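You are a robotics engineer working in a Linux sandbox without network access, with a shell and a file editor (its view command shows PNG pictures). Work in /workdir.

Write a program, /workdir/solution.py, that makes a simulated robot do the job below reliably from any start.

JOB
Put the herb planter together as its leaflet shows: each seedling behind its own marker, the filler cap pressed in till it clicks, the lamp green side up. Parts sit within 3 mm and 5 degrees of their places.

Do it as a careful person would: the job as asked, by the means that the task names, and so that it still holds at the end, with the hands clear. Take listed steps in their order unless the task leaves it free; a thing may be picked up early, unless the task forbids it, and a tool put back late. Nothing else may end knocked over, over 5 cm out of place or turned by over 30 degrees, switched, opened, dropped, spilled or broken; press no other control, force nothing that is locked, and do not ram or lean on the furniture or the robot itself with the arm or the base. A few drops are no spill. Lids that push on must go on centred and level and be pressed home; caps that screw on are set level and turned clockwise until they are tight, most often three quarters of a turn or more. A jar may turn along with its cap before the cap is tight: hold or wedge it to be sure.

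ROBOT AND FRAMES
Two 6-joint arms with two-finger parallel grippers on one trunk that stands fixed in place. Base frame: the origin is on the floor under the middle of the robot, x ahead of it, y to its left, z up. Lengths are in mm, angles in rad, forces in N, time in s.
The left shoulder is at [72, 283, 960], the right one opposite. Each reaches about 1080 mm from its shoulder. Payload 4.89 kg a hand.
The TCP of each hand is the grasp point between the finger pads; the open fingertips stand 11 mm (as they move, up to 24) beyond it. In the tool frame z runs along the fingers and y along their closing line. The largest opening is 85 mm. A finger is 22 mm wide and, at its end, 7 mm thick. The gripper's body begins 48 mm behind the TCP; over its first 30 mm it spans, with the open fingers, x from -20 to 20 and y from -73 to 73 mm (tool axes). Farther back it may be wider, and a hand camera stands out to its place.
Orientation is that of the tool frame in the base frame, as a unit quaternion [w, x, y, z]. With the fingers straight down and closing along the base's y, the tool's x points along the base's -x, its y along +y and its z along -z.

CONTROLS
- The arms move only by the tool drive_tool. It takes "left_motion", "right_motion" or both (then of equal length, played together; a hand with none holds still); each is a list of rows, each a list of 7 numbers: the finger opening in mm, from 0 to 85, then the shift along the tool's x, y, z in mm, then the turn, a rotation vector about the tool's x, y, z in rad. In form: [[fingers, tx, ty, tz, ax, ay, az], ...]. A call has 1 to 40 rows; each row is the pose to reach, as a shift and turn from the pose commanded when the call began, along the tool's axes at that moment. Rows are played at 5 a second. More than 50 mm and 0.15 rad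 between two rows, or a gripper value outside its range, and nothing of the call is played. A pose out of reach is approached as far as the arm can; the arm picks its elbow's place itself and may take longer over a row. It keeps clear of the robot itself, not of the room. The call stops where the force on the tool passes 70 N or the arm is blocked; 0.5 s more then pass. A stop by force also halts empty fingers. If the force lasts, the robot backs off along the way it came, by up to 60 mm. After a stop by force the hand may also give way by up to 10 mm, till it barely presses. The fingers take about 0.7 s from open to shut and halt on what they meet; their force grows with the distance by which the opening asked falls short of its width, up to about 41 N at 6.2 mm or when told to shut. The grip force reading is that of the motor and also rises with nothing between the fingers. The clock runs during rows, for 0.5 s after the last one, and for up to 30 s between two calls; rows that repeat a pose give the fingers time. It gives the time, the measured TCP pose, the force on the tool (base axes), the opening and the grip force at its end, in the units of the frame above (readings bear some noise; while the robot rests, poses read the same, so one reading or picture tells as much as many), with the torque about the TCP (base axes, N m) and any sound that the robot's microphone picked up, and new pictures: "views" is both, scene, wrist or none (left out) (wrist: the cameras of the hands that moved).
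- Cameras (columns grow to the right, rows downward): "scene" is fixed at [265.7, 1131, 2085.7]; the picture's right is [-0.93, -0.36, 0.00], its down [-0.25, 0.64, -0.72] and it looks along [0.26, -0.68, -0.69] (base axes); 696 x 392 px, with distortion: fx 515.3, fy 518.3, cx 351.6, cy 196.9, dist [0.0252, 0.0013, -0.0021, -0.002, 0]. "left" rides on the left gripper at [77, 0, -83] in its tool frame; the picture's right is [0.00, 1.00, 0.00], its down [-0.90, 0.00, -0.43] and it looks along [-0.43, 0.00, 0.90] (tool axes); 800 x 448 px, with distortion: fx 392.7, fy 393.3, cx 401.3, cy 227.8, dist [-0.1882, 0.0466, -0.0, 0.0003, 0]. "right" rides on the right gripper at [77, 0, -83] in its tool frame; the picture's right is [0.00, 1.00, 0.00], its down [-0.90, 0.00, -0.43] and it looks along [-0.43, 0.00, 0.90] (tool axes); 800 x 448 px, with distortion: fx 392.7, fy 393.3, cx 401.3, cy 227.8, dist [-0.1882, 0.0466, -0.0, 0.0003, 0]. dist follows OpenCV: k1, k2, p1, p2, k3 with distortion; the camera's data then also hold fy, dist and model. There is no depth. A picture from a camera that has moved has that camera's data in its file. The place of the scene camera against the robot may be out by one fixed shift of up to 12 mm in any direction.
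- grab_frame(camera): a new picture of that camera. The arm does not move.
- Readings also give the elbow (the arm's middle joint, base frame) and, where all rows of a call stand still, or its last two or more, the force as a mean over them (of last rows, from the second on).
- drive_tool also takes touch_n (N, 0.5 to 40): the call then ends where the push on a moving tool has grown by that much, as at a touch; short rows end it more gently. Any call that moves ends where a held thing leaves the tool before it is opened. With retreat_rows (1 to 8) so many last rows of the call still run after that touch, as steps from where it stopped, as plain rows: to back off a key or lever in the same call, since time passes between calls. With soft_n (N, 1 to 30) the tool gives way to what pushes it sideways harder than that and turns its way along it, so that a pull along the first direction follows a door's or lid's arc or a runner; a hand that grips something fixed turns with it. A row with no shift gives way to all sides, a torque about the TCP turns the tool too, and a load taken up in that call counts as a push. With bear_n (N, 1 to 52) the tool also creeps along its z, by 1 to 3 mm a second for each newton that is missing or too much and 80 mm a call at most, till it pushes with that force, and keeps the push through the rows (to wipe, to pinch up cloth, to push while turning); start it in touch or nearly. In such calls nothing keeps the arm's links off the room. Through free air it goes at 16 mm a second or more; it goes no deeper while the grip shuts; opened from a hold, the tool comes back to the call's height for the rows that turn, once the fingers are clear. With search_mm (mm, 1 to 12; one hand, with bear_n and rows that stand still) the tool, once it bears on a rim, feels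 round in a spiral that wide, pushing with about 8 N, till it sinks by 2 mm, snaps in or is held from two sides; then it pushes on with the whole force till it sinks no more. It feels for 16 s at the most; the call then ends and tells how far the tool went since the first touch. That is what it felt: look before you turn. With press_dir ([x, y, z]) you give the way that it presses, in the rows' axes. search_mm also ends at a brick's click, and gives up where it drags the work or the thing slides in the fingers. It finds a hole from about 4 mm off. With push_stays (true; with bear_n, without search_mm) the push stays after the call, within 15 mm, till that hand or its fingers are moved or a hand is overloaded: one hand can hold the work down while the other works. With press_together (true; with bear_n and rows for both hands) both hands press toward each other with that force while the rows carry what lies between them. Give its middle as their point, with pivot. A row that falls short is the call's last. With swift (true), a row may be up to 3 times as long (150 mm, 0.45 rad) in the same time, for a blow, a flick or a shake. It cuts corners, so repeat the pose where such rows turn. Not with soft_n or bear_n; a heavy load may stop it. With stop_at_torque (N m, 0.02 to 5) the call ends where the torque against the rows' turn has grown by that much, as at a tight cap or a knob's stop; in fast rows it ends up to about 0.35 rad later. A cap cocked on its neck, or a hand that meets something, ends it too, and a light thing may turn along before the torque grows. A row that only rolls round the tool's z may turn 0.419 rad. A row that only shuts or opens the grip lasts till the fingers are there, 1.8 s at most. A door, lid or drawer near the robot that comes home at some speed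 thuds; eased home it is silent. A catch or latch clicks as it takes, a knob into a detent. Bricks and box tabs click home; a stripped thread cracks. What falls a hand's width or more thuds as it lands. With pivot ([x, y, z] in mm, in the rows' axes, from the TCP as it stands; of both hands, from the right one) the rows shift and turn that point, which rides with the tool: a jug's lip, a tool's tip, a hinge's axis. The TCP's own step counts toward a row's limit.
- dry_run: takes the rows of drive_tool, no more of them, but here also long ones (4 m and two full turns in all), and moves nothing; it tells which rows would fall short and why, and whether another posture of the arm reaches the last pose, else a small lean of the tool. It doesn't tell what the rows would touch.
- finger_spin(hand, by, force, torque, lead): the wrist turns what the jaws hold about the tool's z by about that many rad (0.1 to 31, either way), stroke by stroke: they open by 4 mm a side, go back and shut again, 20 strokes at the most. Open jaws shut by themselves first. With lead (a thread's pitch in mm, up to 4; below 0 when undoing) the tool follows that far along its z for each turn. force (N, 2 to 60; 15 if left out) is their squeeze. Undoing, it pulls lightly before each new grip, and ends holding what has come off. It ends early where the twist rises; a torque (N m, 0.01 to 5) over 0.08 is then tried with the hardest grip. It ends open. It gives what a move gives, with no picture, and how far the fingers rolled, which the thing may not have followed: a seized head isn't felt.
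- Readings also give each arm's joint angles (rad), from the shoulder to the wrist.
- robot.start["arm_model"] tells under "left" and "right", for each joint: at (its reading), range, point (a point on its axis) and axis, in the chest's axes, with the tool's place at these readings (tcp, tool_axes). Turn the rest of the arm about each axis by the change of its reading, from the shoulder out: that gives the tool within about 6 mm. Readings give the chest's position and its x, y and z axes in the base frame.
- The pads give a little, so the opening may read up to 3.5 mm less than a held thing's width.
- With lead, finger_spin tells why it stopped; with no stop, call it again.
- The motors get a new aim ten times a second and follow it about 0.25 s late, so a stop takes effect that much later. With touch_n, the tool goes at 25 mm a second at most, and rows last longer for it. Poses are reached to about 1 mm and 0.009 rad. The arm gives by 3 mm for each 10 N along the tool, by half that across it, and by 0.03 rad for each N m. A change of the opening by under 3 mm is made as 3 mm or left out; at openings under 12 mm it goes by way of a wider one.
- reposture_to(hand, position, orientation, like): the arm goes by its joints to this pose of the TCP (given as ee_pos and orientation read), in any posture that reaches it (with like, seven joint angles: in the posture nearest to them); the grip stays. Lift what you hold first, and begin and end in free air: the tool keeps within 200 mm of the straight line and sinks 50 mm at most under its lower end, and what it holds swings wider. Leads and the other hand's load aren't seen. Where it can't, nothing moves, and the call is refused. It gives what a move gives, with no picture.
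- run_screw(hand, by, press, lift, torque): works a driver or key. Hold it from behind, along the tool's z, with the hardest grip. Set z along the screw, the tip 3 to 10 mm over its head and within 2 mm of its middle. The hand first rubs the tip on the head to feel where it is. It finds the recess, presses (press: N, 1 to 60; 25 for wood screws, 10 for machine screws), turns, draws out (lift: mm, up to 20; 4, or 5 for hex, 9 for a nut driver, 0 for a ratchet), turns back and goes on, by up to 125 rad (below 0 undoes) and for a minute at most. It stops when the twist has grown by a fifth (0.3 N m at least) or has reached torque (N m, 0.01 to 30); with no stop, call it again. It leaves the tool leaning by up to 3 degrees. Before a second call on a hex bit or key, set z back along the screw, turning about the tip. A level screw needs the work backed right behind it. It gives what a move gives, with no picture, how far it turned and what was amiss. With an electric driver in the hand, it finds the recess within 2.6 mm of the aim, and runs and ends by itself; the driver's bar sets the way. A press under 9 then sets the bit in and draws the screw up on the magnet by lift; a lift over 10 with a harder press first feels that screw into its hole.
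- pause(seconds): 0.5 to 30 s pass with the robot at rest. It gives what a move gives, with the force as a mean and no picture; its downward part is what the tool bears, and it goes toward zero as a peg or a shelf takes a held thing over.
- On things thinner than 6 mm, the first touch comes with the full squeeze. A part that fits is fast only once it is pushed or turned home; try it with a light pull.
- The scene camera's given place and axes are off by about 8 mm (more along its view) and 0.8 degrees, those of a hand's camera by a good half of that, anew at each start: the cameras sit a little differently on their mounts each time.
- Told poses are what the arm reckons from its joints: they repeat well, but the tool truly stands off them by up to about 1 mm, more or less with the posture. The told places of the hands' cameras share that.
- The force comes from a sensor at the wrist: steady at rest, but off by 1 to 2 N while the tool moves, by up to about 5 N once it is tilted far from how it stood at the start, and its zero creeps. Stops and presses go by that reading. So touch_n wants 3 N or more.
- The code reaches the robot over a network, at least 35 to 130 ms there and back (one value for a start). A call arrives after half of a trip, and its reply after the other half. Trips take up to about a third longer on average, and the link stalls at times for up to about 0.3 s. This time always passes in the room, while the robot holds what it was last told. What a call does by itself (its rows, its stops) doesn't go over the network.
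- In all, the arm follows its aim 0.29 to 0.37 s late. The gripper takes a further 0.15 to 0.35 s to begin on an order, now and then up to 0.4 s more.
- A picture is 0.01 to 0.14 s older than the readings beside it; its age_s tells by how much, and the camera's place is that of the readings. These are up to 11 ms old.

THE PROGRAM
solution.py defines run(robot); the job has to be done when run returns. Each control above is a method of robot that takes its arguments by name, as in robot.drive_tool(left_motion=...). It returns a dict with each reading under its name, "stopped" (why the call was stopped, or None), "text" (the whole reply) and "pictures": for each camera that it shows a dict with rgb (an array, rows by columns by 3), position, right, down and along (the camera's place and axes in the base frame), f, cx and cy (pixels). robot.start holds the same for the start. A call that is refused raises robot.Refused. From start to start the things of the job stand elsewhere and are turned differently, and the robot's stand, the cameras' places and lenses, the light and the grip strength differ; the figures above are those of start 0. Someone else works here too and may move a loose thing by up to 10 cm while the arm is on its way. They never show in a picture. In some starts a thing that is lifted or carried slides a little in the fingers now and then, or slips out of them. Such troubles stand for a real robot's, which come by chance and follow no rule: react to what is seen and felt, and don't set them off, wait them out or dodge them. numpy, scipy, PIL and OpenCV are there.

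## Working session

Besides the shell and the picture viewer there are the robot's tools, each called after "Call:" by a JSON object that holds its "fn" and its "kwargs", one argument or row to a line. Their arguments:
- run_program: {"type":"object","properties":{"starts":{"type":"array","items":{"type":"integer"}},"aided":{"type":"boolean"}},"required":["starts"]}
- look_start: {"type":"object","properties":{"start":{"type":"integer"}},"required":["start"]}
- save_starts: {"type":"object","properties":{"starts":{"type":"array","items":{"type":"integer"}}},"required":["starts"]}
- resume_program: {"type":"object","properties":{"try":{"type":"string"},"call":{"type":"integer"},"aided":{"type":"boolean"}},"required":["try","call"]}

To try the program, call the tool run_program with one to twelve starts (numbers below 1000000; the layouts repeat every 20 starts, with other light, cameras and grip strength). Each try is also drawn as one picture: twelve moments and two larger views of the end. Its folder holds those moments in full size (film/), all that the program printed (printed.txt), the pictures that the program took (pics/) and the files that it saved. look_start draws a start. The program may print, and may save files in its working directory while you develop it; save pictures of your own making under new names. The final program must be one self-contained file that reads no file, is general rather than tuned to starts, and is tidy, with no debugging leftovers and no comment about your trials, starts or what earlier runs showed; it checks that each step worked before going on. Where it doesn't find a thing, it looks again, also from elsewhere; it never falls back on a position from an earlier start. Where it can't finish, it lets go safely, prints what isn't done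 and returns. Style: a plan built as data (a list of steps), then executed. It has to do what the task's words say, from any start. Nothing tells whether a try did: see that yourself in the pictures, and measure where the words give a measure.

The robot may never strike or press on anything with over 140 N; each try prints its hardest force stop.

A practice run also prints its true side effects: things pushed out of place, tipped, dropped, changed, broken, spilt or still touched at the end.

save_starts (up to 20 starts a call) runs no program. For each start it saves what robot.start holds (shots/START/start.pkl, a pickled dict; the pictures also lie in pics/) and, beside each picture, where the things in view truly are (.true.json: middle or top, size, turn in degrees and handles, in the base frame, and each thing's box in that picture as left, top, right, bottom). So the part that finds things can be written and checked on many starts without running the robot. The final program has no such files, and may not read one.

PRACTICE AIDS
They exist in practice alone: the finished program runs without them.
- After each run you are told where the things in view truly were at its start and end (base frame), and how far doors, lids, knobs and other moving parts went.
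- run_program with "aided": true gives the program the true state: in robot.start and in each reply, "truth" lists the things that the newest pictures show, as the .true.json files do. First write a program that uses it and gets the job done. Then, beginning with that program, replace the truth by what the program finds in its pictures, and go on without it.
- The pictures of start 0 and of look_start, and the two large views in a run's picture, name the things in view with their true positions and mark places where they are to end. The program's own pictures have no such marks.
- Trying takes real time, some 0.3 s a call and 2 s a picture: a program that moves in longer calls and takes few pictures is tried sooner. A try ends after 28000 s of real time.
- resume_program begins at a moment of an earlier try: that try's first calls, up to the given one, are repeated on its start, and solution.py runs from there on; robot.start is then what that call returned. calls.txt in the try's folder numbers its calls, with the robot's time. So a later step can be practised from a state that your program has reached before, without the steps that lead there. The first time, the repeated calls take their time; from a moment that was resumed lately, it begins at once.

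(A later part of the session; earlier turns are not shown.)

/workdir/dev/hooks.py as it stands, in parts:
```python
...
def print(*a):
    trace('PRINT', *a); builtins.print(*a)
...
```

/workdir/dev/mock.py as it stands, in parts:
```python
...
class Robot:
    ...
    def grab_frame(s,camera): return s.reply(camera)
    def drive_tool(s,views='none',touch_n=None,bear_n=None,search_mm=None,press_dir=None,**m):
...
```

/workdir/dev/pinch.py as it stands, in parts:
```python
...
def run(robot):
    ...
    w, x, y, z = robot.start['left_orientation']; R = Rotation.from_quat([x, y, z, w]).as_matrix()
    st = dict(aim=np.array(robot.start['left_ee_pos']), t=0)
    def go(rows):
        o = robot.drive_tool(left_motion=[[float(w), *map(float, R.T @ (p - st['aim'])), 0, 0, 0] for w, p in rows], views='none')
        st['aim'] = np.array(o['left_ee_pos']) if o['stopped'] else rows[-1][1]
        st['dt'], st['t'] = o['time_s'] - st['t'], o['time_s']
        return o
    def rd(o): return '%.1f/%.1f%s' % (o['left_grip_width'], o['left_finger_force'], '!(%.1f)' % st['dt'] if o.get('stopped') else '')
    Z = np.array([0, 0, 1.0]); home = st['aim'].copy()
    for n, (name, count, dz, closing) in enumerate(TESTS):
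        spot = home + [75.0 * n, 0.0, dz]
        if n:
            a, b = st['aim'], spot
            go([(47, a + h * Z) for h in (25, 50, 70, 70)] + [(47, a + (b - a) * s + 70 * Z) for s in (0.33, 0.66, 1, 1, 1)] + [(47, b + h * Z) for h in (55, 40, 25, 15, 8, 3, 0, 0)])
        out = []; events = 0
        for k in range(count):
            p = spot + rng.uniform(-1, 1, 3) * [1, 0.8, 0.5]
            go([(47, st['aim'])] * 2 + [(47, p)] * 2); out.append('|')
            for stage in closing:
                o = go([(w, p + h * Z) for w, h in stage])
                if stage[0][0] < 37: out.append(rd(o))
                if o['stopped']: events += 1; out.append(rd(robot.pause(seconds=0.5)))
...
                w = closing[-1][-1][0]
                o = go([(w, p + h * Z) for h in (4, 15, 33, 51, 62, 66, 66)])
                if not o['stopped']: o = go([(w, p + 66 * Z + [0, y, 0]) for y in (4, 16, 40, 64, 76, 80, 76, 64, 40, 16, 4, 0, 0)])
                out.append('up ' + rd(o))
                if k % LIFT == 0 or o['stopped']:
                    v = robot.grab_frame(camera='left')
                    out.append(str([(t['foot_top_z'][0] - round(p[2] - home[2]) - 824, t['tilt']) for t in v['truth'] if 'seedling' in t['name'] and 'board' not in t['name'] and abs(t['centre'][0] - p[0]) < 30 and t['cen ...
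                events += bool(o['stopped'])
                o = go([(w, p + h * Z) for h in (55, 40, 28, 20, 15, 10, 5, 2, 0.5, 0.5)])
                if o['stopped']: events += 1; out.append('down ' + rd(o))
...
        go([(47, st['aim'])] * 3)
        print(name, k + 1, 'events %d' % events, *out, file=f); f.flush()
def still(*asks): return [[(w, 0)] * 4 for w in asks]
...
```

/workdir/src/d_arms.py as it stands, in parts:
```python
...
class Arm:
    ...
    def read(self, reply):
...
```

Call:
{"fn": "resume_program", "kwargs": {
  "try": "030_start201",
  "call": 126,
  "aided": true
}}

```text
start 201: the program ran to its end; ended at 987 s after 295 calls; force stops 0; side effects: herb plug sage on the floor; picture: runs/035_start201/film.png
truly, at the start (base frame, mm): planter trough middle [790.0, 50.0, 787.0], turned -90.0 degrees; water-level float middle [820.0, -370.0, 811.0], turned -90.0 degrees; planter deck middle [790.0, -205.0, 772.0], turned 0.0 degrees; net cup middle [675.0, 330.0, 785.0], turned -90.0 degrees; sage seedling middle [675.0, 255.0, 814.0], turned -90.0 degrees; sage marker middle [675.0, 410.0, 785.0], turned -90.0 degrees; net cup middle [750.0, 330.0, 785.0], turned -90.0 degrees; dill seedling middle [750.0, 255.0, 812.0], turned -90.0 degrees; dill marker middle [750.0, 410.0, 785.0], turned -90.0 degrees; net cup middle [1014.0, 385.0, 777.0], turned -29.0 degrees; mint seedling middle [825.0, 255.0, 810.0], turned -90.0 degrees; mint marker middle [825.0, 410.0, 785.0], turned -90.0 degrees; lamp post middle [665.0, -370.0, 857.0], turned -90.0 degrees; lamp post middle [735.0, -370.0, 857.0], turned -90.0 degrees; grow lamp middle [790.0, -317.0, 778.0], turned 0.0 degrees; filler cap middle [905.0, -367.0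, 767.0], turned 0.0 degrees
truly, at the end (base frame, mm): planter trough middle [790.0, 50.0, 787.0], turned -90.0 degrees; water-level float middle [759.0, 170.0, 809.0], turned -27.0 degrees; planter deck middle [790.0, 50.0, 827.0], turned -90.0 degrees; net cup middle [802.0, -22.0, 817.0], turned -150.0 degrees; sage seedling middle [221.0, 246.0, 18.0], turned -72.0 degrees; sage marker middle [675.0, 410.0, 785.0], turned -90.0 degrees; net cup middle [801.0, 50.0, 817.0], turned 180.0 degrees; dill seedling middle [750.0, 255.0, 812.0], turned -79.0 degrees; dill marker middle [750.0, 410.0, 785.0], turned -90.0 degrees; net cup middle [802.0, 122.0, 817.0], turned -70.0 degrees; mint seedling middle [825.0, 255.0, 810.0], turned -94.0 degrees; mint marker middle [825.0, 410.0, 785.0], turned -90.0 degrees; lamp post middle [665.0, -370.0, 857.0], turned -90.0 degrees; lamp post middle [735.0, -370.0, 857.0], turned -90.0 degrees; grow lamp middle [790.0, -317.0, 778.0], turned 0.0 degrees; filler cap middle [905.0, -367.0, 767.0], turned 0.0 degrees
```

```bash
cd /workdir; d=$(ls -d runs/* | tail -1); cat $d/trace.txt $d/printed.txt
```

```text
33.3 22 clean | 32.0/1.5 up 32.0/1.5 [(-1.0, 1)] | 32.0/1.2 up 32.0/1.1 | 33.3/1.1 up 33.3/0.9 | 33.6/1.0 up 33.3/0.2 [] | 33.3/0.0 up 33.3/0.0 | 33.3/0.0 up 33.3/0.1 | 33.3/0.0 up 33.3/0.1 [] | 33.3/0.0 up 33.3/0.0 | 33.3/0.1 up 33.3/0.1 | 33.3/0.1 up 33.3/0.1 [] | 33.3/0.1 up 33.3/0.1 | 32.8/0.1 up 32.8/0.0 | 32.8/0.0 up 32.8/0.0 [] | 32.8/0.0 up 32.8/0.0 | 32.8/0.2 up 32.8/0.0 | 32.8/0.1 up 32.8/0.0 [] | 32.8/0.0 up 32.8/0.1 | 32.8/0.1 up 32.8/0.0 | 33.9/0.1 up 33.9/0.0 [] | 33.9/0.0 up 33.9/0.1 | 33.9/0.2 up 33.9/0.0 | 33.9/0.0 up 33.9/0.1 []
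33.7 22 clean | 33.9/0.1 up 33.9/0.4 [(0.0, 1)] | 33.9/0.3 up 33.9/0.4 | 34.4/0.4 up 34.4/0.3 | 34.4/0.5 up 34.4/0.5 [(0.0, 0)] | 33.6/1.2 up 33.6/1.2 | 33.6/0.8 up 33.6/0.3 | 33.9/0.6 up 33.9/0.8 [(-1.0, 1)] | 33.9/1.0 up 33.9/0.6 | 33.9/0.4 up 33.9/0.0 | 34.4/0.5 up 34.4/0.2 [(-1.0, 1)] | 34.4/0.5 up 34.4/0.4 | 33.6/0.5 up 33.6/0.7 | 33.6/0.9 up 33.6/0.2 [(-3.0, 0)] | 33.9/1.3 up 33.9/1.2 | 33.9/0.6 up 33.9/0.8 | 34.4/0.4 up 34.4/0.7 [(0.0, 0)] | 33.6/1.3 up 33.6/0.9 | 33.6/0.7 up 33.6/0.9 | 33.9/0.8 up 33.9/0.8 [(-1.0, 1)] | 33.9/0.7 up 33.9/0.8 | 34.4/1.3 up 34.4/1.1 | 34.4/0.5 up 34.4/0.2 [(-66.0, 0)]
34.3 10 clean | 34.4/0.7 up 34.4/0.4 [(0.0, 1)] | 34.7/0.7 up 34.7/0.8 | 34.7/1.0 up 34.7/0.5 | 34.7/0.3 up 34.7/0.4 [(0.0, 0)] | 34.7/0.8 up 34.7/0.1 | 34.7/0.2 up 34.7/0.1 | 34.4/1.3 up 34.4/0.0 [(-66.0, 0)] | 34.7/0.8 up 34.7/0.7 | 34.7/0.2 up 34.7/1.0 | 34.7/0.2 up 34.7/0.1 [(-66.0, 0)]
```

```bash
cd /workdir; python3 - <<'E'
s=open('dev/pinch.py').read()
s=s.replace("if LIFT and not events:","if LIFT and k % LIFT == 0 and not o['stopped']:")
s=s.replace("for h in (10, 33, 56, 66, 66)","for h in (4, 15, 33, 51, 62, 66, 66)").replace("(10, 40, 70, 80, 70, 40, 10, 0, 0)","(4, 16, 40, 64, 76, 80, 76, 64, 40, 16, 4, 0, 0)")
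s=s.replace("if events: break","if events > 1: break").replace("'EVENT' if events else 'clean'","'events %d' % events")
s+="def rising(w, rise=0.4): return [[(w, rise * k) for k in range(1, 6)] + [(w, 5 * rise)] * 3]\n"
open('dev/pinch.py','w').write(s)
E
(cat dev/pinch.py; echo "SEED=3; LIFT=4; TESTS=[('32.6',30,-2,rising(32.6))]*3") > solution.py
```

```text
(no output)
```

Call:
{"fn": "resume_program", "kwargs": {
  "try": "030_start201",
  "call": 126,
  "aided": true
}}

```text
start 201: the program ran to its end; ended at 1000 s after 271 calls; force stops 0; side effects: none; picture: runs/036_start201/film.png
truly, at the start (base frame, mm): planter trough middle [790.0, 50.0, 787.0], turned -90.0 degrees; water-level float middle [820.0, -370.0, 811.0], turned -90.0 degrees; planter deck middle [790.0, -205.0, 772.0], turned 0.0 degrees; net cup middle [675.0, 330.0, 785.0], turned -90.0 degrees; sage seedling middle [675.0, 255.0, 814.0], turned -90.0 degrees; sage marker middle [675.0, 410.0, 785.0], turned -90.0 degrees; net cup middle [750.0, 330.0, 785.0], turned -90.0 degrees; dill seedling middle [750.0, 255.0, 812.0], turned -90.0 degrees; dill marker middle [750.0, 410.0, 785.0], turned -90.0 degrees; net cup middle [1014.0, 385.0, 777.0], turned -29.0 degrees; mint seedling middle [825.0, 255.0, 810.0], turned -90.0 degrees; mint marker middle [825.0, 410.0, 785.0], turned -90.0 degrees; lamp post middle [665.0, -370.0, 857.0], turned -90.0 degrees; lamp post middle [735.0, -370.0, 857.0], turned -90.0 degrees; grow lamp middle [790.0, -317.0, 778.0], turned 0.0 degrees; filler cap middle [905.0, -367.0, 767.0], turned 0.0 degrees
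truly, at the end (base frame, mm): planter trough middle [790.0, 50.0, 787.0], turned -90.0 degrees; water-level float middle [759.0, 170.0, 809.0], turned -27.0 degrees; planter deck middle [790.0, 50.0, 827.0], turned -90.0 degrees; net cup middle [802.0, -22.0, 817.0], turned -150.0 degrees; sage seedling middle [675.0, 254.0, 814.0], turned -92.0 degrees; sage marker middle [675.0, 409.0, 785.0], turned -90.0 degrees; net cup middle [801.0, 50.0, 817.0], turned 180.0 degrees; dill seedling middle [750.0, 254.0, 812.0], turned -79.0 degrees; dill marker middle [750.0, 409.0, 785.0], turned -90.0 degrees; net cup middle [802.0, 122.0, 817.0], turned -70.0 degrees; mint seedling middle [825.0, 254.0, 810.0], turned -94.0 degrees; mint marker middle [825.0, 409.0, 785.0], turned -90.0 degrees; lamp post middle [665.0, -370.0, 857.0], turned -90.0 degrees; lamp post middle [735.0, -370.0, 857.0], turned -90.0 degrees; grow lamp middle [790.0, -317.0, 778.0], turned 0.0 degrees; filler cap middle [905.0, -367.0, 767.0], turned 0.0 degrees
```

```bash
cd /workdir; d=$(ls -d runs/* | tail -1); cat $d/trace.txt $d/printed.txt
```

```text
32.6 30 events 1 | 32.8/1.1 up 32.8/1.0 [(1.0, 1)] | 33.3/0.1!(2.0) 33.3/0.2 | 33.3/0.0 | 33.3/0.4 | 33.3/0.0 up 33.3/0.1 [(-64.0, 0)] | 33.3/0.0 | 33.3/0.2 | 33.3/0.0 | 33.3/0.1 up 33.3/0.1 [(-64.0, 0)] | 33.3/0.1 | 33.3/0.1 | 33.3/0.2 | 33.3/0.1 up 33.3/0.0 [(-64.0, 0)] | 32.3/0.4 | 32.8/0.0 | 32.8/0.6 | 32.8/0.1 up 32.8/0.1 [(1.0, 0)] | 33.3/0.7 | 33.3/0.7 | 33.3/0.2 | 33.3/0.5 up 33.3/0.0 [(-64.0, 0)] | 33.3/0.1 | 33.3/0.0 | 33.3/0.1 | 33.3/0.0 up 33.3/0.0 [(-64.0, 0)] | 33.3/0.1 | 33.3/0.1 | 33.3/0.0 | 33.3/0.0 up 33.3/0.0 [(-64.0, 0)] | 33.3/0.0
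32.6 27 events 2 | 32.8/1.0 up 32.8/0.8 [(1.0, 1)] | 32.8/0.9 | 33.3/1.1 | 31.7/1.7 | 32.8/1.1 up 32.8/0.8 [(2.0, 0)] | 31.7/1.9 | 32.0/1.7 | 33.3/0.7 | 32.0/1.3 up 32.0/1.8 [(0.0, 0)] | 33.3/0.7 | 31.7/1.7 | 32.8/0.4 | 32.8/1.0 up 32.8/0.0 [(-64.0, 0)] | 33.3/0.7 | 32.8/1.3 | 33.6/1.3 | 33.3/2.6 up 32.8/0.1 [(-64.0, 0)] | 33.3/0.8 | 33.3/1.6 | 32.8/2.5 | 33.6/1.9 up 32.8/0.1 [(-64.0, 0)] | 31.2/1.1 | 31.2/1.4 | 31.2/2.0 | 32.3/1.1!(1.6) 32.8/1.4 | 32.8/1.1 | 33.9/0.0!(1.7) 33.9/0.0
32.6 30 events 1 | 31.7/1.7 up 31.7/2.0 [(2.0, 0)] | 32.8/1.2 | 33.3/1.2 | 32.0/1.7 | 33.3/0.5 up 33.3/0.7 [(2.0, 0)] | 31.7/1.9 | 32.8/1.1 | 33.3/1.2 | 31.7/1.8 up 31.7/1.9 [(2.0, 1)] | 32.8/1.3 | 33.6/0.1!(2.1) 33.6/0.1 | 32.8/0.0 | 33.3/0.6 up 32.8/0.7 [(2.0, 1)] | 33.3/0.1 | 33.3/0.7 | 33.3/0.3 | 33.3/0.0 up 33.3/0.0 [(-64.0, 0)] | 33.3/0.0 | 33.3/0.3 | 33.3/0.2 | 33.3/0.7 up 33.3/0.1 [(-64.0, 0)] | 33.3/0.0 | 33.3/0.0 | 33.3/0.3 | 33.3/0.3 up 33.3/0.1 [(-64.0, 0)] | 33.3/0.0 | 33.3/0.0 | 33.3/0.2 | 33.3/0.2 up 33.3/0.0 [(-64.0, 0)] | 33.3/0.0
```

```bash
cd /workdir; for r in 029_start202 029_start209 029_start213 029_start204 030_start216; do echo == $r; grep -A16 'FETCH .* seedling' runs/$r/trace.txt | grep -E "call [0-9]+ left \{\}|FETCH" | grep -v 'w 38.0' | cut -c12-170; done
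```

```text
== 029_start202
 FETCH sage seedling [675.55 254.69 826.01] left cost 5.7 ((0, 0, -8), 0, 35, 7) tilt 0 slack 281 roll 3
   call 117 left {} [676.4, 254.4, 834.4] F [0.2, 0.8, 0.2] w 47.0 46.8 0.1 
   call 119 left {} [676.4, 254.4, 834.4] F [0.2, 0.4, 0.5] w 34.5 34.8 0.4 
   call 120 left {} [676.4, 254.5, 834.2] F [0.0, 0.6, 0.7] w 31.5 32.4 1.5 {'stopped': 'stopped in row 4 (left hand): the held thing left the tool; the comman
   call 121 left {} [676.5, 254.5, 834.2] F [0.2, 0.5, 0.5] w 31.5 32.0 0.5 
 FETCH dill seedling [750.84 254.71 825.98] left cost 6.3 ((0, 0, -8), 0, 35, 7) tilt 0 slack 208 roll 3
   call 141 left {} [751.1, 254.5, 834.9] F [0.5, 0.4, 0.3] w 47.0 46.8 0.0 
   call 143 left {} [751.1, 254.5, 834.9] F [0.6, 0.5, 0.5] w 34.5 34.8 0.0 
   call 144 left {} [751.1, 254.5, 834.6] F [0.7, 0.5, 0.3] w 31.5 34.0 4.8 {'stopped': 'stopped in row 4 (left hand): the held thing left the tool; the comman
   call 145 left {} [751.1, 254.6, 834.0] F [0.4, 0.5, -0.1] w 31.5 32.4 0.8 {'stopped': 'stopped in row 4 (left hand): the held thing left the tool; the comma
   call 146 left {} [751.2, 254.6, 834.0] F [0.4, 0.5, -0.3] w 31.5 32.4 0.8 
 FETCH mint seedling [825.75 254.58 825.41] left cost 6.9 ((0, 0, -8), 0, 35, 7) tilt 0 slack 135 roll 2
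   call 164 left {} [826.5, 254.5, 834.0] F [0.2, 0.4, 0.0] w 47.0 47.2 0.1 
   call 166 left {} [826.5, 254.5, 834.0] F [-0.1, 0.3, 0.5] w 34.5 34.4 0.7 
   call 167 left {} [826.5, 254.5, 834.2] F [0.1, 0.0, 0.7] w 31.5 32.0 1.3 
== 029_start209
 FETCH sage seedling [674.28 304.15 824.95] left cost 5.7 ((0, 0, -8), 0, 35, 7) tilt 0 slack 293 roll -2
   call 117 left {} [675.1, 303.2, 833.1] F [0.0, 0.5, -0.3] w 47.0 47.2 0.1 
   call 120 left {} [674.6, 304.5, 833.0] F [0.5, 0.4, -0.3] w 34.5 35.3 0.1 
   call 121 left {} [674.6, 304.4, 833.4] F [0.5, 0.6, 0.3] w 31.5 31.7 2.0 
 FETCH dill seedling [749.54 304.45 824.64] left cost 6.2 ((0, 0, -8), 0, 35, 7) tilt 0 slack 220 roll -2
   call 140 left {} [749.9, 303.8, 833.0] F [-0.1, 0.3, 0.0] w 47.0 47.2 0.1 
   call 142 left {} [749.9, 303.8, 833.0] F [-0.3, 0.3, 0.1] w 34.5 34.6 0.6 
   call 143 left {} [749.9, 303.8, 833.2] F [-0.1, 0.4, 0.6] w 31.5 32.0 1.9 
 FETCH mint seedling [824.56 304.1  824.  ] left cost 6.5 ((0, 0, -8), 0, 35, 7) tilt 0 slack 146 roll -1
   call 161 left {} [824.5, 303.8, 832.6] F [0.3, 0.9, 0.2] w 47.0 46.8 0.0 
   call 163 left {} [824.5, 303.7, 832.6] F [0.9, 1.2, 0.2] w 34.5 34.9 0.2 
   call 164 left {} [824.7, 303.9, 832.8] F [0.6, 1.0, 1.0] w 31.5 32.0 2.1 
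== 029_start213
 FETCH sage seedling [674.26 254.99 825.56] left cost 5.7 ((0, 0, -8), 0, 35, 7) tilt 0 slack 281 roll 3
   call 123 left {} [674.7, 254.4, 833.4] F [-0.7, -0.7, -0.1] w 47.0 47.2 0.0 
   call 125 left {} [674.7, 254.4, 833.3] F [-0.8, -0.8, -0.4] w 34.5 35.2 0.1 
   call 126 left {} [674.6, 254.4, 833.6] F [-0.8, -0.7, 0.6] w 31.5 32.0 1.2 
 FETCH dill seedling [749.27 255.21 825.66] left cost 6.3 ((0, 0, -8), 0, 35, 7) tilt 0 slack 210 roll 3
   call 146 left {} [749.4, 254.0, 834.1] F [-0.5, -0.6, -0.4] w 47.0 47.2 0.1 
   call 149 left {} [749.1, 254.9, 834.3] F [-0.6, -0.5, -0.2] w 34.5 34.4 0.2 
   call 150 left {} [749.2, 254.9, 834.2] F [-0.6, -0.4, 1.6] w 31.5 31.6 2.2 
 FETCH mint seedling [824.32 255.23 824.82] left cost 6.8 ((0, 0, -8), 0, 35, 7) tilt 0 slack 137 roll 2
   call 167 left {} [825.0, 254.2, 832.6] F [-0.1, -0.7, -0.3] w 47.0 47.2 0.2 
   call 169 left {} [825.0, 254.2, 832.7] F [-0.3, -0.6, -0.1] w 34.5 34.4 0.0 
   call 170 left {} [825.0, 254.2, 832.9] F [-0.4, -0.5, 0.2] w 31.5 32.0 1.9 
== 029_start204
 FETCH sage seedling [676.08 154.16 825.61] left cost 6.0 ((0, 0, -8), 0, 35, 7) tilt 0 slack 248 roll -3
   call 132 left {} [675.6, 155.5, 834.0] F [-0.5, -0.7, 0.5] w 47.0 47.7 0.0 
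   call 134 left {} [675.6, 155.5, 834.0] F [-0.4, -0.6, 0.3] w 34.5 34.7 0.4 
   call 135 left {} [675.6, 155.5, 834.3] F [-0.3, -0.6, 1.3] w 31.5 31.7 2.5 
 FETCH dill seedling [750.49 155.4  826.1 ] left cost 7.1 ((0, 0, -8), 0, 35, 7) tilt 0 slack 179 roll -4
   call 155 left {} [750.6, 154.7, 835.0] F [-1.0, -0.9, 0.0] w 47.0 47.2 0.1 
   call 157 left {} [750.6, 154.7, 835.0] F [-1.1, -1.0, 0.0] w 34.5 34.4 1.2 
   call 158 left {} [750.6, 154.7, 835.4] F [-0.9, -1.2, 1.0] w 31.5 31.2 2.8 
 FETCH mint seedling [825.3  155.33 825.32] left cost 10.8 ((0, 0, -8), 0, 35, 7) tilt 10 slack 156 roll -6
   call 175 left {} [822.8, 155.4, 833.8] F [0.6, -0.5, -0.5] w 47.0 47.2 0.1 
   call 177 left {} [822.8, 155.4, 833.8] F [0.7, -0.7, -0.6] w 34.5 35.2 0.0 
   call 178 left {} [822.8, 155.4, 834.0] F [0.7, -0.5, -0.2] w 31.5 32.0 1.7 
== 030_start216
 FETCH sage seedling [674.61 254.75 825.28] left cost 5.7 ((0, 0, -8), 0, 35, 7) tilt 0 slack 282 roll 3
   call 145 left {} [675.5, 254.3, 833.5] F [-0.7, 0.8, 0.3] w 47.0 46.7 0.0 
   call 147 left {} [675.5, 254.3, 833.5] F [0.0, 0.6, -0.1] w 34.5 35.0 0.0 
   call 148 left {} [675.5, 254.3, 833.9] F [-0.4, 0.8, 1.1] w 31.5 31.5 1.8 
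 FETCH dill seedling [749.86 255.   825.21] left cost 6.3 ((0, 0, -8), 0, 35, 7) tilt 0 slack 209 roll 3
   call 168 left {} [750.4, 254.2, 834.2] F [-0.3, -0.1, 1.0] w 47.0 47.1 0.1 
   call 170 left {} [750.4, 254.2, 834.3] F [-0.6, 0.2, 0.5] w 34.5 34.6 1.0 
   call 171 left {} [750.4, 254.2, 834.5] F [-0.5, 0.3, 1.4] w 31.5 31.9 1.2 
 FETCH mint seedling [824.89 254.69 824.42] left cost 6.8 ((0, 0, -8), 0, 35, 7) tilt 0 slack 136 roll 2
   call 187 left {} [825.3, 254.3, 833.0] F [-0.7, 0.3, -0.1] w 47.0 46.7 0.1 
   call 189 left {} [825.3, 254.2, 833.0] F [-0.8, 0.6, 0.1] w 34.5 35.0 0.1 
   call 190 left {} [825.3, 254.2, 833.3] F [-0.5, 0.6, 0.7] w 31.5 31.5 1.8 
   call 191 left {} [825.0, 254.6, 898.9] F [-0.4, 0.0, 0.0] w 31.5 31.5 1.9 {'stopped': 'stopped in row 4 (left hand): the held thing left the tool; the comma
   call 192 left {} [825.1, 254.6, 898.8] F [-0.2, 0.0, 0.0] w 31.5 31.5 1.9 
```

```bash
cd /workdir; python3 - <<'E'
s=open('dev/pinch.py').read()
s=s.replace("if k % LIFT == 0 or o['stopped']:","if k % 3 == 0 or o['stopped']:")
s=s.replace("home = st['aim'].copy()","home = st['aim'].copy() + globals().get('OFF', 0)")
open('dev/pinch.py','w').write(s)
E
(cat dev/pinch.py; echo "SEED=4; LIFT=2; OFF=np.array([-1,0,0]); TESTS=[('33.5',24,-2,still(33.5))]*3") > solution.py
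```

```text
(no output)
```

Call:
{"fn": "resume_program", "kwargs": {
  "try": "029_start202",
  "call": 117,
  "aided": true
}}

```text
start 202: the program ran to its end; ended at 466 s after 55 calls; force stops 0; side effects: none; picture: runs/037_start202/film.png
truly, at the start (base frame, mm): planter trough middle [790.0, 50.0, 787.0], turned -90.0 degrees; water-level float middle [820.0, -370.0, 811.0], turned -90.0 degrees; planter deck middle [790.0, -205.0, 772.0], turned 0.0 degrees; net cup middle [675.0, 330.0, 785.0], turned -90.0 degrees; sage seedling middle [675.0, 255.0, 814.0], turned -90.0 degrees; sage marker middle [675.0, 410.0, 785.0], turned -90.0 degrees; net cup middle [750.0, 330.0, 785.0], turned -90.0 degrees; dill seedling middle [750.0, 255.0, 812.0], turned -90.0 degrees; dill marker middle [750.0, 410.0, 785.0], turned -90.0 degrees; net cup middle [920.0, 309.0, 777.0], turned -134.0 degrees; mint seedling middle [825.0, 255.0, 810.0], turned -90.0 degrees; mint marker middle [825.0, 410.0, 785.0], turned -90.0 degrees; lamp post middle [665.0, -370.0, 857.0], turned -90.0 degrees; lamp post middle [735.0, -370.0, 857.0], turned -90.0 degrees; grow lamp middle [790.0, -317.0, 778.0], turned 0.0 degrees; filler cap middle [905.0, -367.0, 767.0], turned 0.0 degrees
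truly, at the end (base frame, mm): planter trough middle [790.0, 50.0, 787.0], turned -90.0 degrees; water-level float middle [758.0, 170.0, 809.0], turned -15.0 degrees; planter deck middle [789.0, 50.0, 827.0], turned -90.0 degrees; net cup middle [802.0, -21.0, 817.0], turned -150.0 degrees; sage seedling middle [675.0, 254.0, 814.0], turned -90.0 degrees; sage marker middle [675.0, 410.0, 785.0], turned -90.0 degrees; net cup middle [802.0, 49.0, 817.0], turned -180.0 degrees; dill seedling middle [750.0, 255.0, 812.0], turned -90.0 degrees; dill marker middle [750.0, 410.0, 785.0], turned -90.0 degrees; net cup middle [802.0, 122.0, 817.0], turned -179.0 degrees; mint seedling middle [825.0, 255.0, 810.0], turned -90.0 degrees; mint marker middle [825.0, 410.0, 785.0], turned -90.0 degrees; lamp post middle [665.0, -370.0, 857.0], turned -90.0 degrees; lamp post middle [735.0, -370.0, 857.0], turned -90.0 degrees; grow lamp middle [790.0, -317.0, 778.0], turned 0.0 degrees; filler cap middle [905.0, -367.0, 767.0], turned 0.0 degrees
```

```bash
cd /workdir; d=$(ls -d runs/* | tail -1); cat $d/trace.txt $d/printed.txt
```

```text
33.5 3 events 2 | 32.0/0.6 up 32.0/1.4 [(2.0, 0)] | 33.6/0.0!(2.1) 34.0/0.4 | 34.0/0.0!(2.0) 34.4/1.0
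33.5 8 events 2 | 33.6/1.0 up 33.6/0.8 [(2.0, 0)] | 34.0/0.1 | 34.0/1.0 up 34.0/0.8 | 34.0/0.1!(2.0) 34.4/0.6 | 33.6/0.4 up 33.6/0.2 | 33.6/0.3 | 34.0/0.8 up 34.0/1.4 [(1.0, 0)] | 34.4/1.2!(1.9) 34.0/0.3
33.5 2 events 2 | 34.0/0.1!(2.1) 34.0/0.3 | 34.0/0.1!(2.3) 34.0/0.6
```

```bash
cd /workdir; cat > solution.py <<'E'
import numpy as np, cv2
def run(robot):
    f = open('trace.txt', 'w')
    def row(w, d=(0, 0, 0)): return [w, *map(float, d), 0, 0, 0]
    def go(rows, views='none'): return robot.drive_tool(left_motion=rows, views=views)
    def rd(o): return '%.2f:%.1f/%.1f%s' % (o['time_s'] - t0, o['left_grip_width'], o['left_finger_force'], '!' if o.get('stopped') else '')
    go([row(47, (1, 0, 2))] * 2)
    for k in range(10):
        o = go([row(80)] * 2 + [row(80, (0, 0, -2))] * 2); t0 = o['time_s']
        o = go([row(31.5, (0, 0, 2))])
        out = [rd(o)]; strip = []
        for j in range(14):
            o = robot.grab_frame(camera='left'); strip.append(np.array(o['pictures']['left']['rgb'])[318:330, 280:560, ::-1])
        cv2.imwrite('strip%d.png' % k, np.vstack(strip))
        out.append(rd(robot.pause(seconds=0.5)))
        print(k, *out, file=f); f.flush()
E
```

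```text
(no output)
```

Call:
{"fn": "resume_program", "kwargs": {
  "try": "029_start202",
  "call": 117
}}

```text
start 202: the program ran to its end; ended at 426 s after 171 calls; force stops 0; side effects: herb plug sage is still touched; picture: runs/038_start202/film.png
truly, at the start (base frame, mm): planter trough middle [790.0, 50.0, 787.0], turned -90.0 degrees; water-level float middle [820.0, -370.0, 811.0], turned -90.0 degrees; planter deck middle [790.0, -205.0, 772.0], turned 0.0 degrees; net cup middle [675.0, 330.0, 785.0], turned -90.0 degrees; sage seedling middle [675.0, 255.0, 814.0], turned -90.0 degrees; sage marker middle [675.0, 410.0, 785.0], turned -90.0 degrees; net cup middle [750.0, 330.0, 785.0], turned -90.0 degrees; dill seedling middle [750.0, 255.0, 812.0], turned -90.0 degrees; dill marker middle [750.0, 410.0, 785.0], turned -90.0 degrees; net cup middle [920.0, 309.0, 777.0], turned -134.0 degrees; mint seedling middle [825.0, 255.0, 810.0], turned -90.0 degrees; mint marker middle [825.0, 410.0, 785.0], turned -90.0 degrees; lamp post middle [665.0, -370.0, 857.0], turned -90.0 degrees; lamp post middle [735.0, -370.0, 857.0], turned -90.0 degrees; grow lamp middle [790.0, -317.0, 778.0], turned 0.0 degrees; filler cap middle [905.0, -367.0, 767.0], turned 0.0 degrees
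truly, at the end (base frame, mm): planter trough middle [790.0, 50.0, 787.0], turned -90.0 degrees; water-level float middle [758.0, 170.0, 809.0], turned -15.0 degrees; planter deck middle [789.0, 50.0, 827.0], turned -90.0 degrees; net cup middle [802.0, -21.0, 817.0], turned -150.0 degrees; sage seedling middle [675.0, 255.0, 814.0], turned -90.0 degrees; sage marker middle [675.0, 410.0, 785.0], turned -90.0 degrees; net cup middle [802.0, 49.0, 817.0], turned -180.0 degrees; dill seedling middle [750.0, 255.0, 812.0], turned -90.0 degrees; dill marker middle [750.0, 410.0, 785.0], turned -90.0 degrees; net cup middle [802.0, 122.0, 817.0], turned -179.0 degrees; mint seedling middle [825.0, 255.0, 810.0], turned -90.0 degrees; mint marker middle [825.0, 410.0, 785.0], turned -90.0 degrees; lamp post middle [665.0, -370.0, 857.0], turned -90.0 degrees; lamp post middle [735.0, -370.0, 857.0], turned -90.0 degrees; grow lamp middle [790.0, -317.0, 778.0], turned 0.0 degrees; filler cap middle [905.0, -367.0, 767.0], turned 0.0 degrees
```

```bash
cd /workdir; d=$(ls -d runs/* | tail -1); cat $d/trace.txt $d/printed.txt; python3 - <<E
import cv2,numpy as np
ims=[cv2.copyMakeBorder(cv2.imread('$d/strip%d.png'%k),0,8,0,6,cv2.BORDER_CONSTANT,value=(255,255,255)) for k in range(10)]
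cv2.imwrite('v/k.png',cv2.resize(np.vstack([np.hstack(ims[:5]),np.hstack(ims[5:])]),None,fx=1.2,fy=2,interpolation=cv2.INTER_NEAREST))
E
```

```text
0 1.50:32.4/1.6 4.70:32.4/1.7
1 1.50:32.4/1.0 4.60:32.4/1.3
2 1.60:32.4/1.4 4.80:32.4/1.3
3 1.50:32.4/1.3 4.60:32.4/1.0
4 1.60:32.4/0.9 4.80:32.4/1.1
5 1.70:32.4/0.9 4.90:32.0/1.4
6 1.60:32.8/1.1 4.60:32.4/0.8
7 1.70:32.4/1.3 4.80:32.4/0.6
8 1.50:32.0/1.1 4.90:32.0/1.0
9 1.50:32.0/0.7 4.60:32.0/1.4
```

View /workdir/v/k.png

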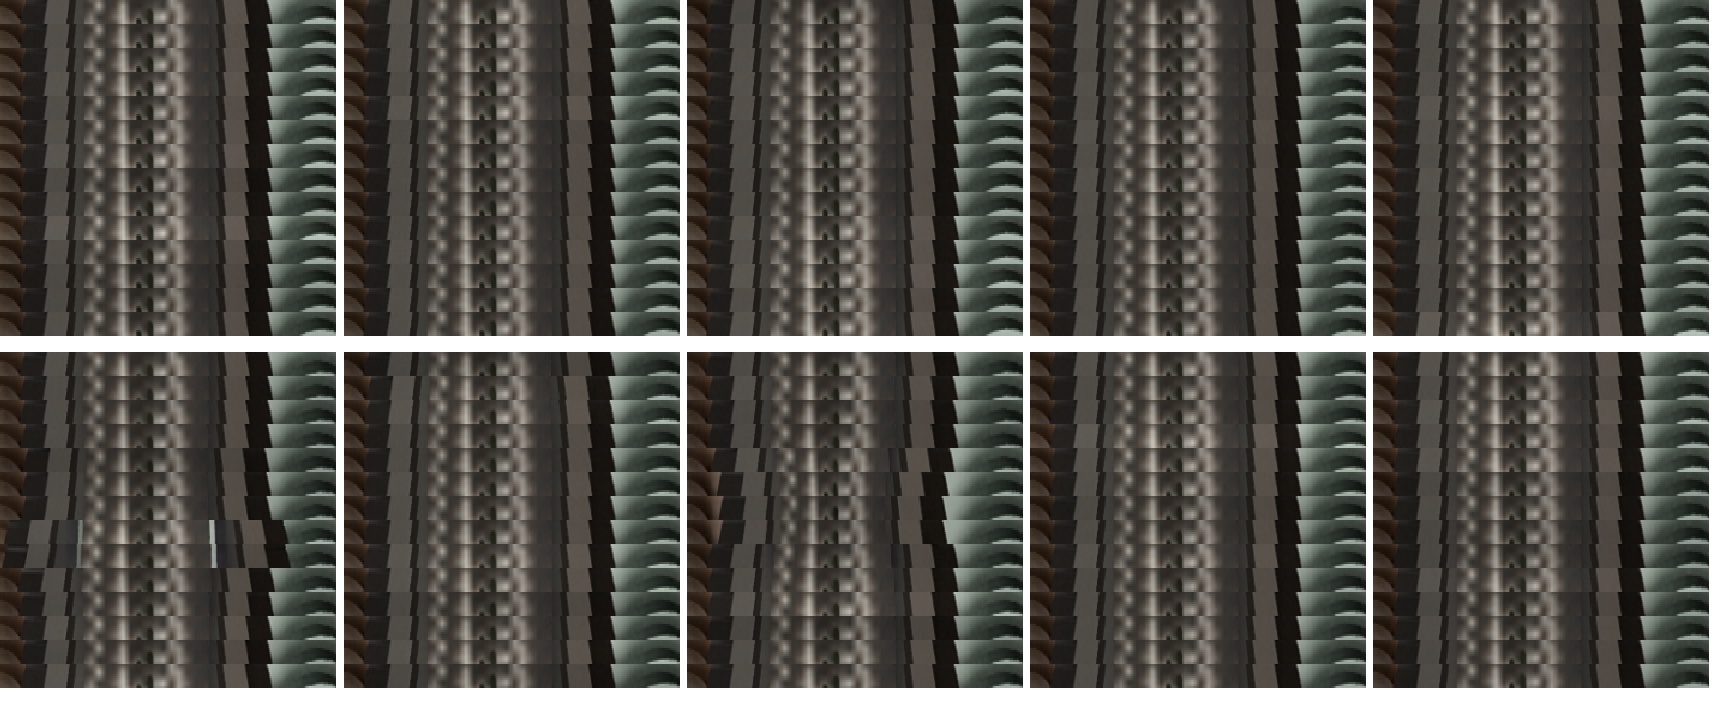

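```bash
cd /workdir; (cat dev/pinch.py; echo "SEED=5; LIFT=0; OFF=np.array([-1,0,0]); TESTS=[('%s+%s'%(a,b),22,-2,[[(a,0)]+[(a+b,0)]*7]) for a,b in ((31.5,0.7),(31.5,1.1),(31,0.7))]") > solution.py
```

```text
(no output)
```

Call:
{"fn": "resume_program", "kwargs": {
  "try": "029_start202",
  "call": 117
}}

```text
start 202: the program ran to its end; ended at 679 s after 137 calls; force stops 0; side effects: none; picture: runs/039_start202/film.png
truly, at the start (base frame, mm): planter trough middle [790.0, 50.0, 787.0], turned -90.0 degrees; water-level float middle [820.0, -370.0, 811.0], turned -90.0 degrees; planter deck middle [790.0, -205.0, 772.0], turned 0.0 degrees; net cup middle [675.0, 330.0, 785.0], turned -90.0 degrees; sage seedling middle [675.0, 255.0, 814.0], turned -90.0 degrees; sage marker middle [675.0, 410.0, 785.0], turned -90.0 degrees; net cup middle [750.0, 330.0, 785.0], turned -90.0 degrees; dill seedling middle [750.0, 255.0, 812.0], turned -90.0 degrees; dill marker middle [750.0, 410.0, 785.0], turned -90.0 degrees; net cup middle [920.0, 309.0, 777.0], turned -134.0 degrees; mint seedling middle [825.0, 255.0, 810.0], turned -90.0 degrees; mint marker middle [825.0, 410.0, 785.0], turned -90.0 degrees; lamp post middle [665.0, -370.0, 857.0], turned -90.0 degrees; lamp post middle [735.0, -370.0, 857.0], turned -90.0 degrees; grow lamp middle [790.0, -317.0, 778.0], turned 0.0 degrees; filler cap middle [905.0, -367.0, 767.0], turned 0.0 degrees
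truly, at the end (base frame, mm): planter trough middle [790.0, 50.0, 787.0], turned -90.0 degrees; planter deck middle [789.0, 50.0, 827.0], turned -90.0 degrees; net cup middle [802.0, -21.0, 817.0], turned -150.0 degrees; sage seedling middle [675.0, 255.0, 814.0], turned -91.0 degrees; sage marker middle [675.0, 410.0, 785.0], turned -90.0 degrees; net cup middle [802.0, 49.0, 817.0], turned -180.0 degrees; dill seedling middle [750.0, 255.0, 812.0], turned -90.0 degrees; dill marker middle [750.0, 410.0, 785.0], turned -90.0 degrees; net cup middle [802.0, 122.0, 817.0], turned -179.0 degrees; mint seedling middle [825.0, 256.0, 810.0], turned -90.0 degrees; mint marker middle [825.0, 410.0, 785.0], turned -90.0 degrees; lamp post middle [665.0, -370.0, 857.0], turned -90.0 degrees; lamp post middle [735.0, -370.0, 857.0], turned -90.0 degrees; grow lamp middle [790.0, -317.0, 778.0], turned 0.0 degrees; filler cap middle [905.0, -367.0, 767.0], turned 0.0 degrees; seedling board middle [760.0, 340.0, 767.0], turned -90.0 degrees
```

```bash
cd /workdir; d=$(ls -d runs/* | tail -1); cat $d/trace.txt $d/printed.txt
```

```text
31.5+0.7 22 events 0 | 32.4/1.0 | 32.4/0.7 | 32.8/1.2 | 32.4/1.0 | 32.8/0.7 | 32.4/0.9 | 32.0/1.1 | 32.4/1.0 | 32.0/0.9 | 32.8/1.1 | 32.0/1.8 | 32.8/1.1 | 32.4/1.1 | 32.0/1.4 | 32.4/1.2 | 32.0/1.6 | 32.4/1.5 | 32.4/1.8 | 32.8/1.6 | 32.4/1.4 | 32.8/0.8 | 32.4/1.3
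31.5+1.1 22 events 0 | 32.8/1.0 | 32.4/1.7 | 32.8/1.0 | 32.4/1.0 | 32.0/1.2 | 32.4/1.0 | 32.0/0.9 | 32.4/0.9 | 32.0/0.8 | 32.4/1.2 | 32.0/1.3 | 32.4/0.7 | 32.0/1.3 | 32.4/1.2 | 32.0/1.2 | 32.4/1.2 | 32.0/1.4 | 32.4/1.2 | 32.0/1.3 | 32.4/0.9 | 32.0/1.0 | 32.4/1.1
31+0.7 22 events 0 | 32.0/1.6 | 32.0/1.2 | 31.6/2.0 | 32.4/1.4 | 32.0/1.3 | 31.6/1.8 | 32.4/1.5 | 32.0/1.8 | 31.6/1.4 | 32.4/1.5 | 32.0/1.2 | 31.6/1.9 | 32.4/1.8 | 32.0/1.4 | 31.6/1.8 | 32.4/1.4 | 32.0/1.6 | 31.6/2.2 | 32.4/1.4 | 32.0/1.3 | 31.6/1.8 | 32.4/1.5
```

```bash
cd /workdir; python3 - <<'E'
s=open('dev/pinch.py').read()
s=s.replace("o = go([(w, p + h * Z) for w, h in stage])","stage = [(w or o['left_grip_width'], h) for w, h in stage]; o = go([(w, p + h * Z) for w, h in stage])")
s=s.replace("w = closing[-1][-1][0]","w = stage[-1][0]").replace("if k % 3 == 0 or o['stopped']:","if 1:")
open('dev/pinch.py','w').write(s)
E
(cat dev/pinch.py; echo "SEED=6; LIFT=6; TESTS=[('%s+%s'%(a,b),18,-1,[[(a,0)]+[(a+b,0)]*1,[(None,0)]*5]) for a,b in ((31,0.7),(30.5,0.7),(30,0.8))]") > solution.py
```

```text
(no output)
```

Call:
{"fn": "resume_program", "kwargs": {
  "try": "030_start201",
  "call": 126,
  "aided": true
}}

```text
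start 201: the program ran to its end; ended at 757 s after 203 calls; force stops 0; side effects: none; picture: runs/040_start201/film.png
truly, at the start (base frame, mm): planter trough middle [790.0, 50.0, 787.0], turned -90.0 degrees; water-level float middle [820.0, -370.0, 811.0], turned -90.0 degrees; planter deck middle [790.0, -205.0, 772.0], turned 0.0 degrees; net cup middle [675.0, 330.0, 785.0], turned -90.0 degrees; sage seedling middle [675.0, 255.0, 814.0], turned -90.0 degrees; sage marker middle [675.0, 410.0, 785.0], turned -90.0 degrees; net cup middle [750.0, 330.0, 785.0], turned -90.0 degrees; dill seedling middle [750.0, 255.0, 812.0], turned -90.0 degrees; dill marker middle [750.0, 410.0, 785.0], turned -90.0 degrees; net cup middle [1014.0, 385.0, 777.0], turned -29.0 degrees; mint seedling middle [825.0, 255.0, 810.0], turned -90.0 degrees; mint marker middle [825.0, 410.0, 785.0], turned -90.0 degrees; lamp post middle [665.0, -370.0, 857.0], turned -90.0 degrees; lamp post middle [735.0, -370.0, 857.0], turned -90.0 degrees; grow lamp middle [790.0, -317.0, 778.0], turned 0.0 degrees; filler cap middle [905.0, -367.0, 767.0], turned 0.0 degrees
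truly, at the end (base frame, mm): planter trough middle [790.0, 50.0, 787.0], turned -90.0 degrees; water-level float middle [759.0, 170.0, 809.0], turned -27.0 degrees; planter deck middle [790.0, 50.0, 827.0], turned -90.0 degrees; net cup middle [802.0, -22.0, 817.0], turned -150.0 degrees; sage seedling middle [675.0, 254.0, 814.0], turned -91.0 degrees; sage marker middle [675.0, 409.0, 785.0], turned -90.0 degrees; net cup middle [801.0, 50.0, 817.0], turned 180.0 degrees; dill seedling middle [750.0, 254.0, 812.0], turned -89.0 degrees; dill marker middle [750.0, 409.0, 785.0], turned -90.0 degrees; net cup middle [802.0, 122.0, 817.0], turned -70.0 degrees; mint seedling middle [825.0, 254.0, 810.0], turned -89.0 degrees; mint marker middle [825.0, 409.0, 785.0], turned -90.0 degrees; lamp post middle [665.0, -370.0, 857.0], turned -90.0 degrees; lamp post middle [735.0, -370.0, 857.0], turned -90.0 degrees; grow lamp middle [790.0, -317.0, 778.0], turned 0.0 degrees; filler cap middle [905.0, -367.0, 767.0], turned 0.0 degrees
```

```bash
cd /workdir; d=$(ls -d runs/* | tail -1); cat $d/trace.txt $d/printed.txt
```

```text
31+0.7 18 events 0 | 30.7/2.6 30.7/2.1 up 30.7/2.5 [(1.0, 1)] | 31.2/2.2 31.2/2.8 | 31.7/2.6 31.7/2.6 | 32.0/2.1 32.0/1.8 | 31.7/2.0 31.7/2.3 | 32.0/1.9 32.0/2.2 | 31.7/1.6 31.7/2.4 up 31.7/2.3 [(0.0, 1)] | 32.0/1.4 32.0/1.7 | 31.7/1.9 31.7/2.1 | 32.0/2.0 32.0/2.6 | 31.7/2.3 31.7/2.0 | 32.0/1.8 32.0/2.2 | 31.7/2.3 31.7/2.6 up 31.7/1.9 [(1.0, 0)] | 32.0/1.7 32.0/1.8 | 31.2/2.5 31.2/2.6 | 31.7/2.3 31.7/1.7 | 30.7/2.8 30.7/2.8 | 32.0/1.6 32.0/1.6
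30.5+0.7 18 events 0 | 31.7/1.7 31.7/2.4 up 31.7/2.1 [(1.0, 0)] | 31.2/1.9 31.2/2.4 | 29.6/3.5 29.6/4.5 | 31.2/2.5 31.2/2.4 | 31.7/2.2 31.7/1.9 | 31.2/2.1 31.2/2.2 | 31.7/1.5 31.7/1.9 up 31.7/1.8 [(1.0, 0)] | 31.7/2.4 31.7/2.5 | 31.2/3.1 31.2/2.5 | 30.4/3.0 30.4/3.3 | 30.7/2.7 30.7/3.3 | 31.2/2.6 31.2/2.4 | 31.7/1.6 31.7/1.7 up 31.7/1.5 [(0.0, 1)] | 31.2/2.9 31.2/3.0 | 31.7/1.8 31.7/2.0 | 31.2/2.4 31.2/2.0 | 30.4/3.9 30.4/3.5 | 31.7/1.8 31.7/1.3
30+0.8 18 events 0 | 29.6/3.9 29.6/3.7 up 29.6/4.0 [(0.0, 0)] | 30.1/3.6 30.1/3.5 | 30.7/2.8 30.7/3.4 | 30.1/3.8 30.1/4.1 | 30.7/2.7 30.7/2.9 | 29.6/4.3 29.6/4.3 | 31.2/2.0 31.2/2.4 up 31.2/2.2 [(1.0, 1)] | 30.7/3.2 30.7/2.5 | 29.6/4.5 29.6/4.0 | 31.2/2.5 31.2/2.9 | 30.7/2.9 30.7/2.6 | 31.2/3.0 31.2/2.1 | 30.7/2.7 30.7/2.8 up 30.7/2.3 [(0.0, 1)] | 30.7/3.2 30.7/3.1 | 30.1/3.5 30.1/3.8 | 30.7/3.0 30.7/3.0 | 30.1/4.5 30.1/3.8 | 30.7/3.2 30.7/2.9
```

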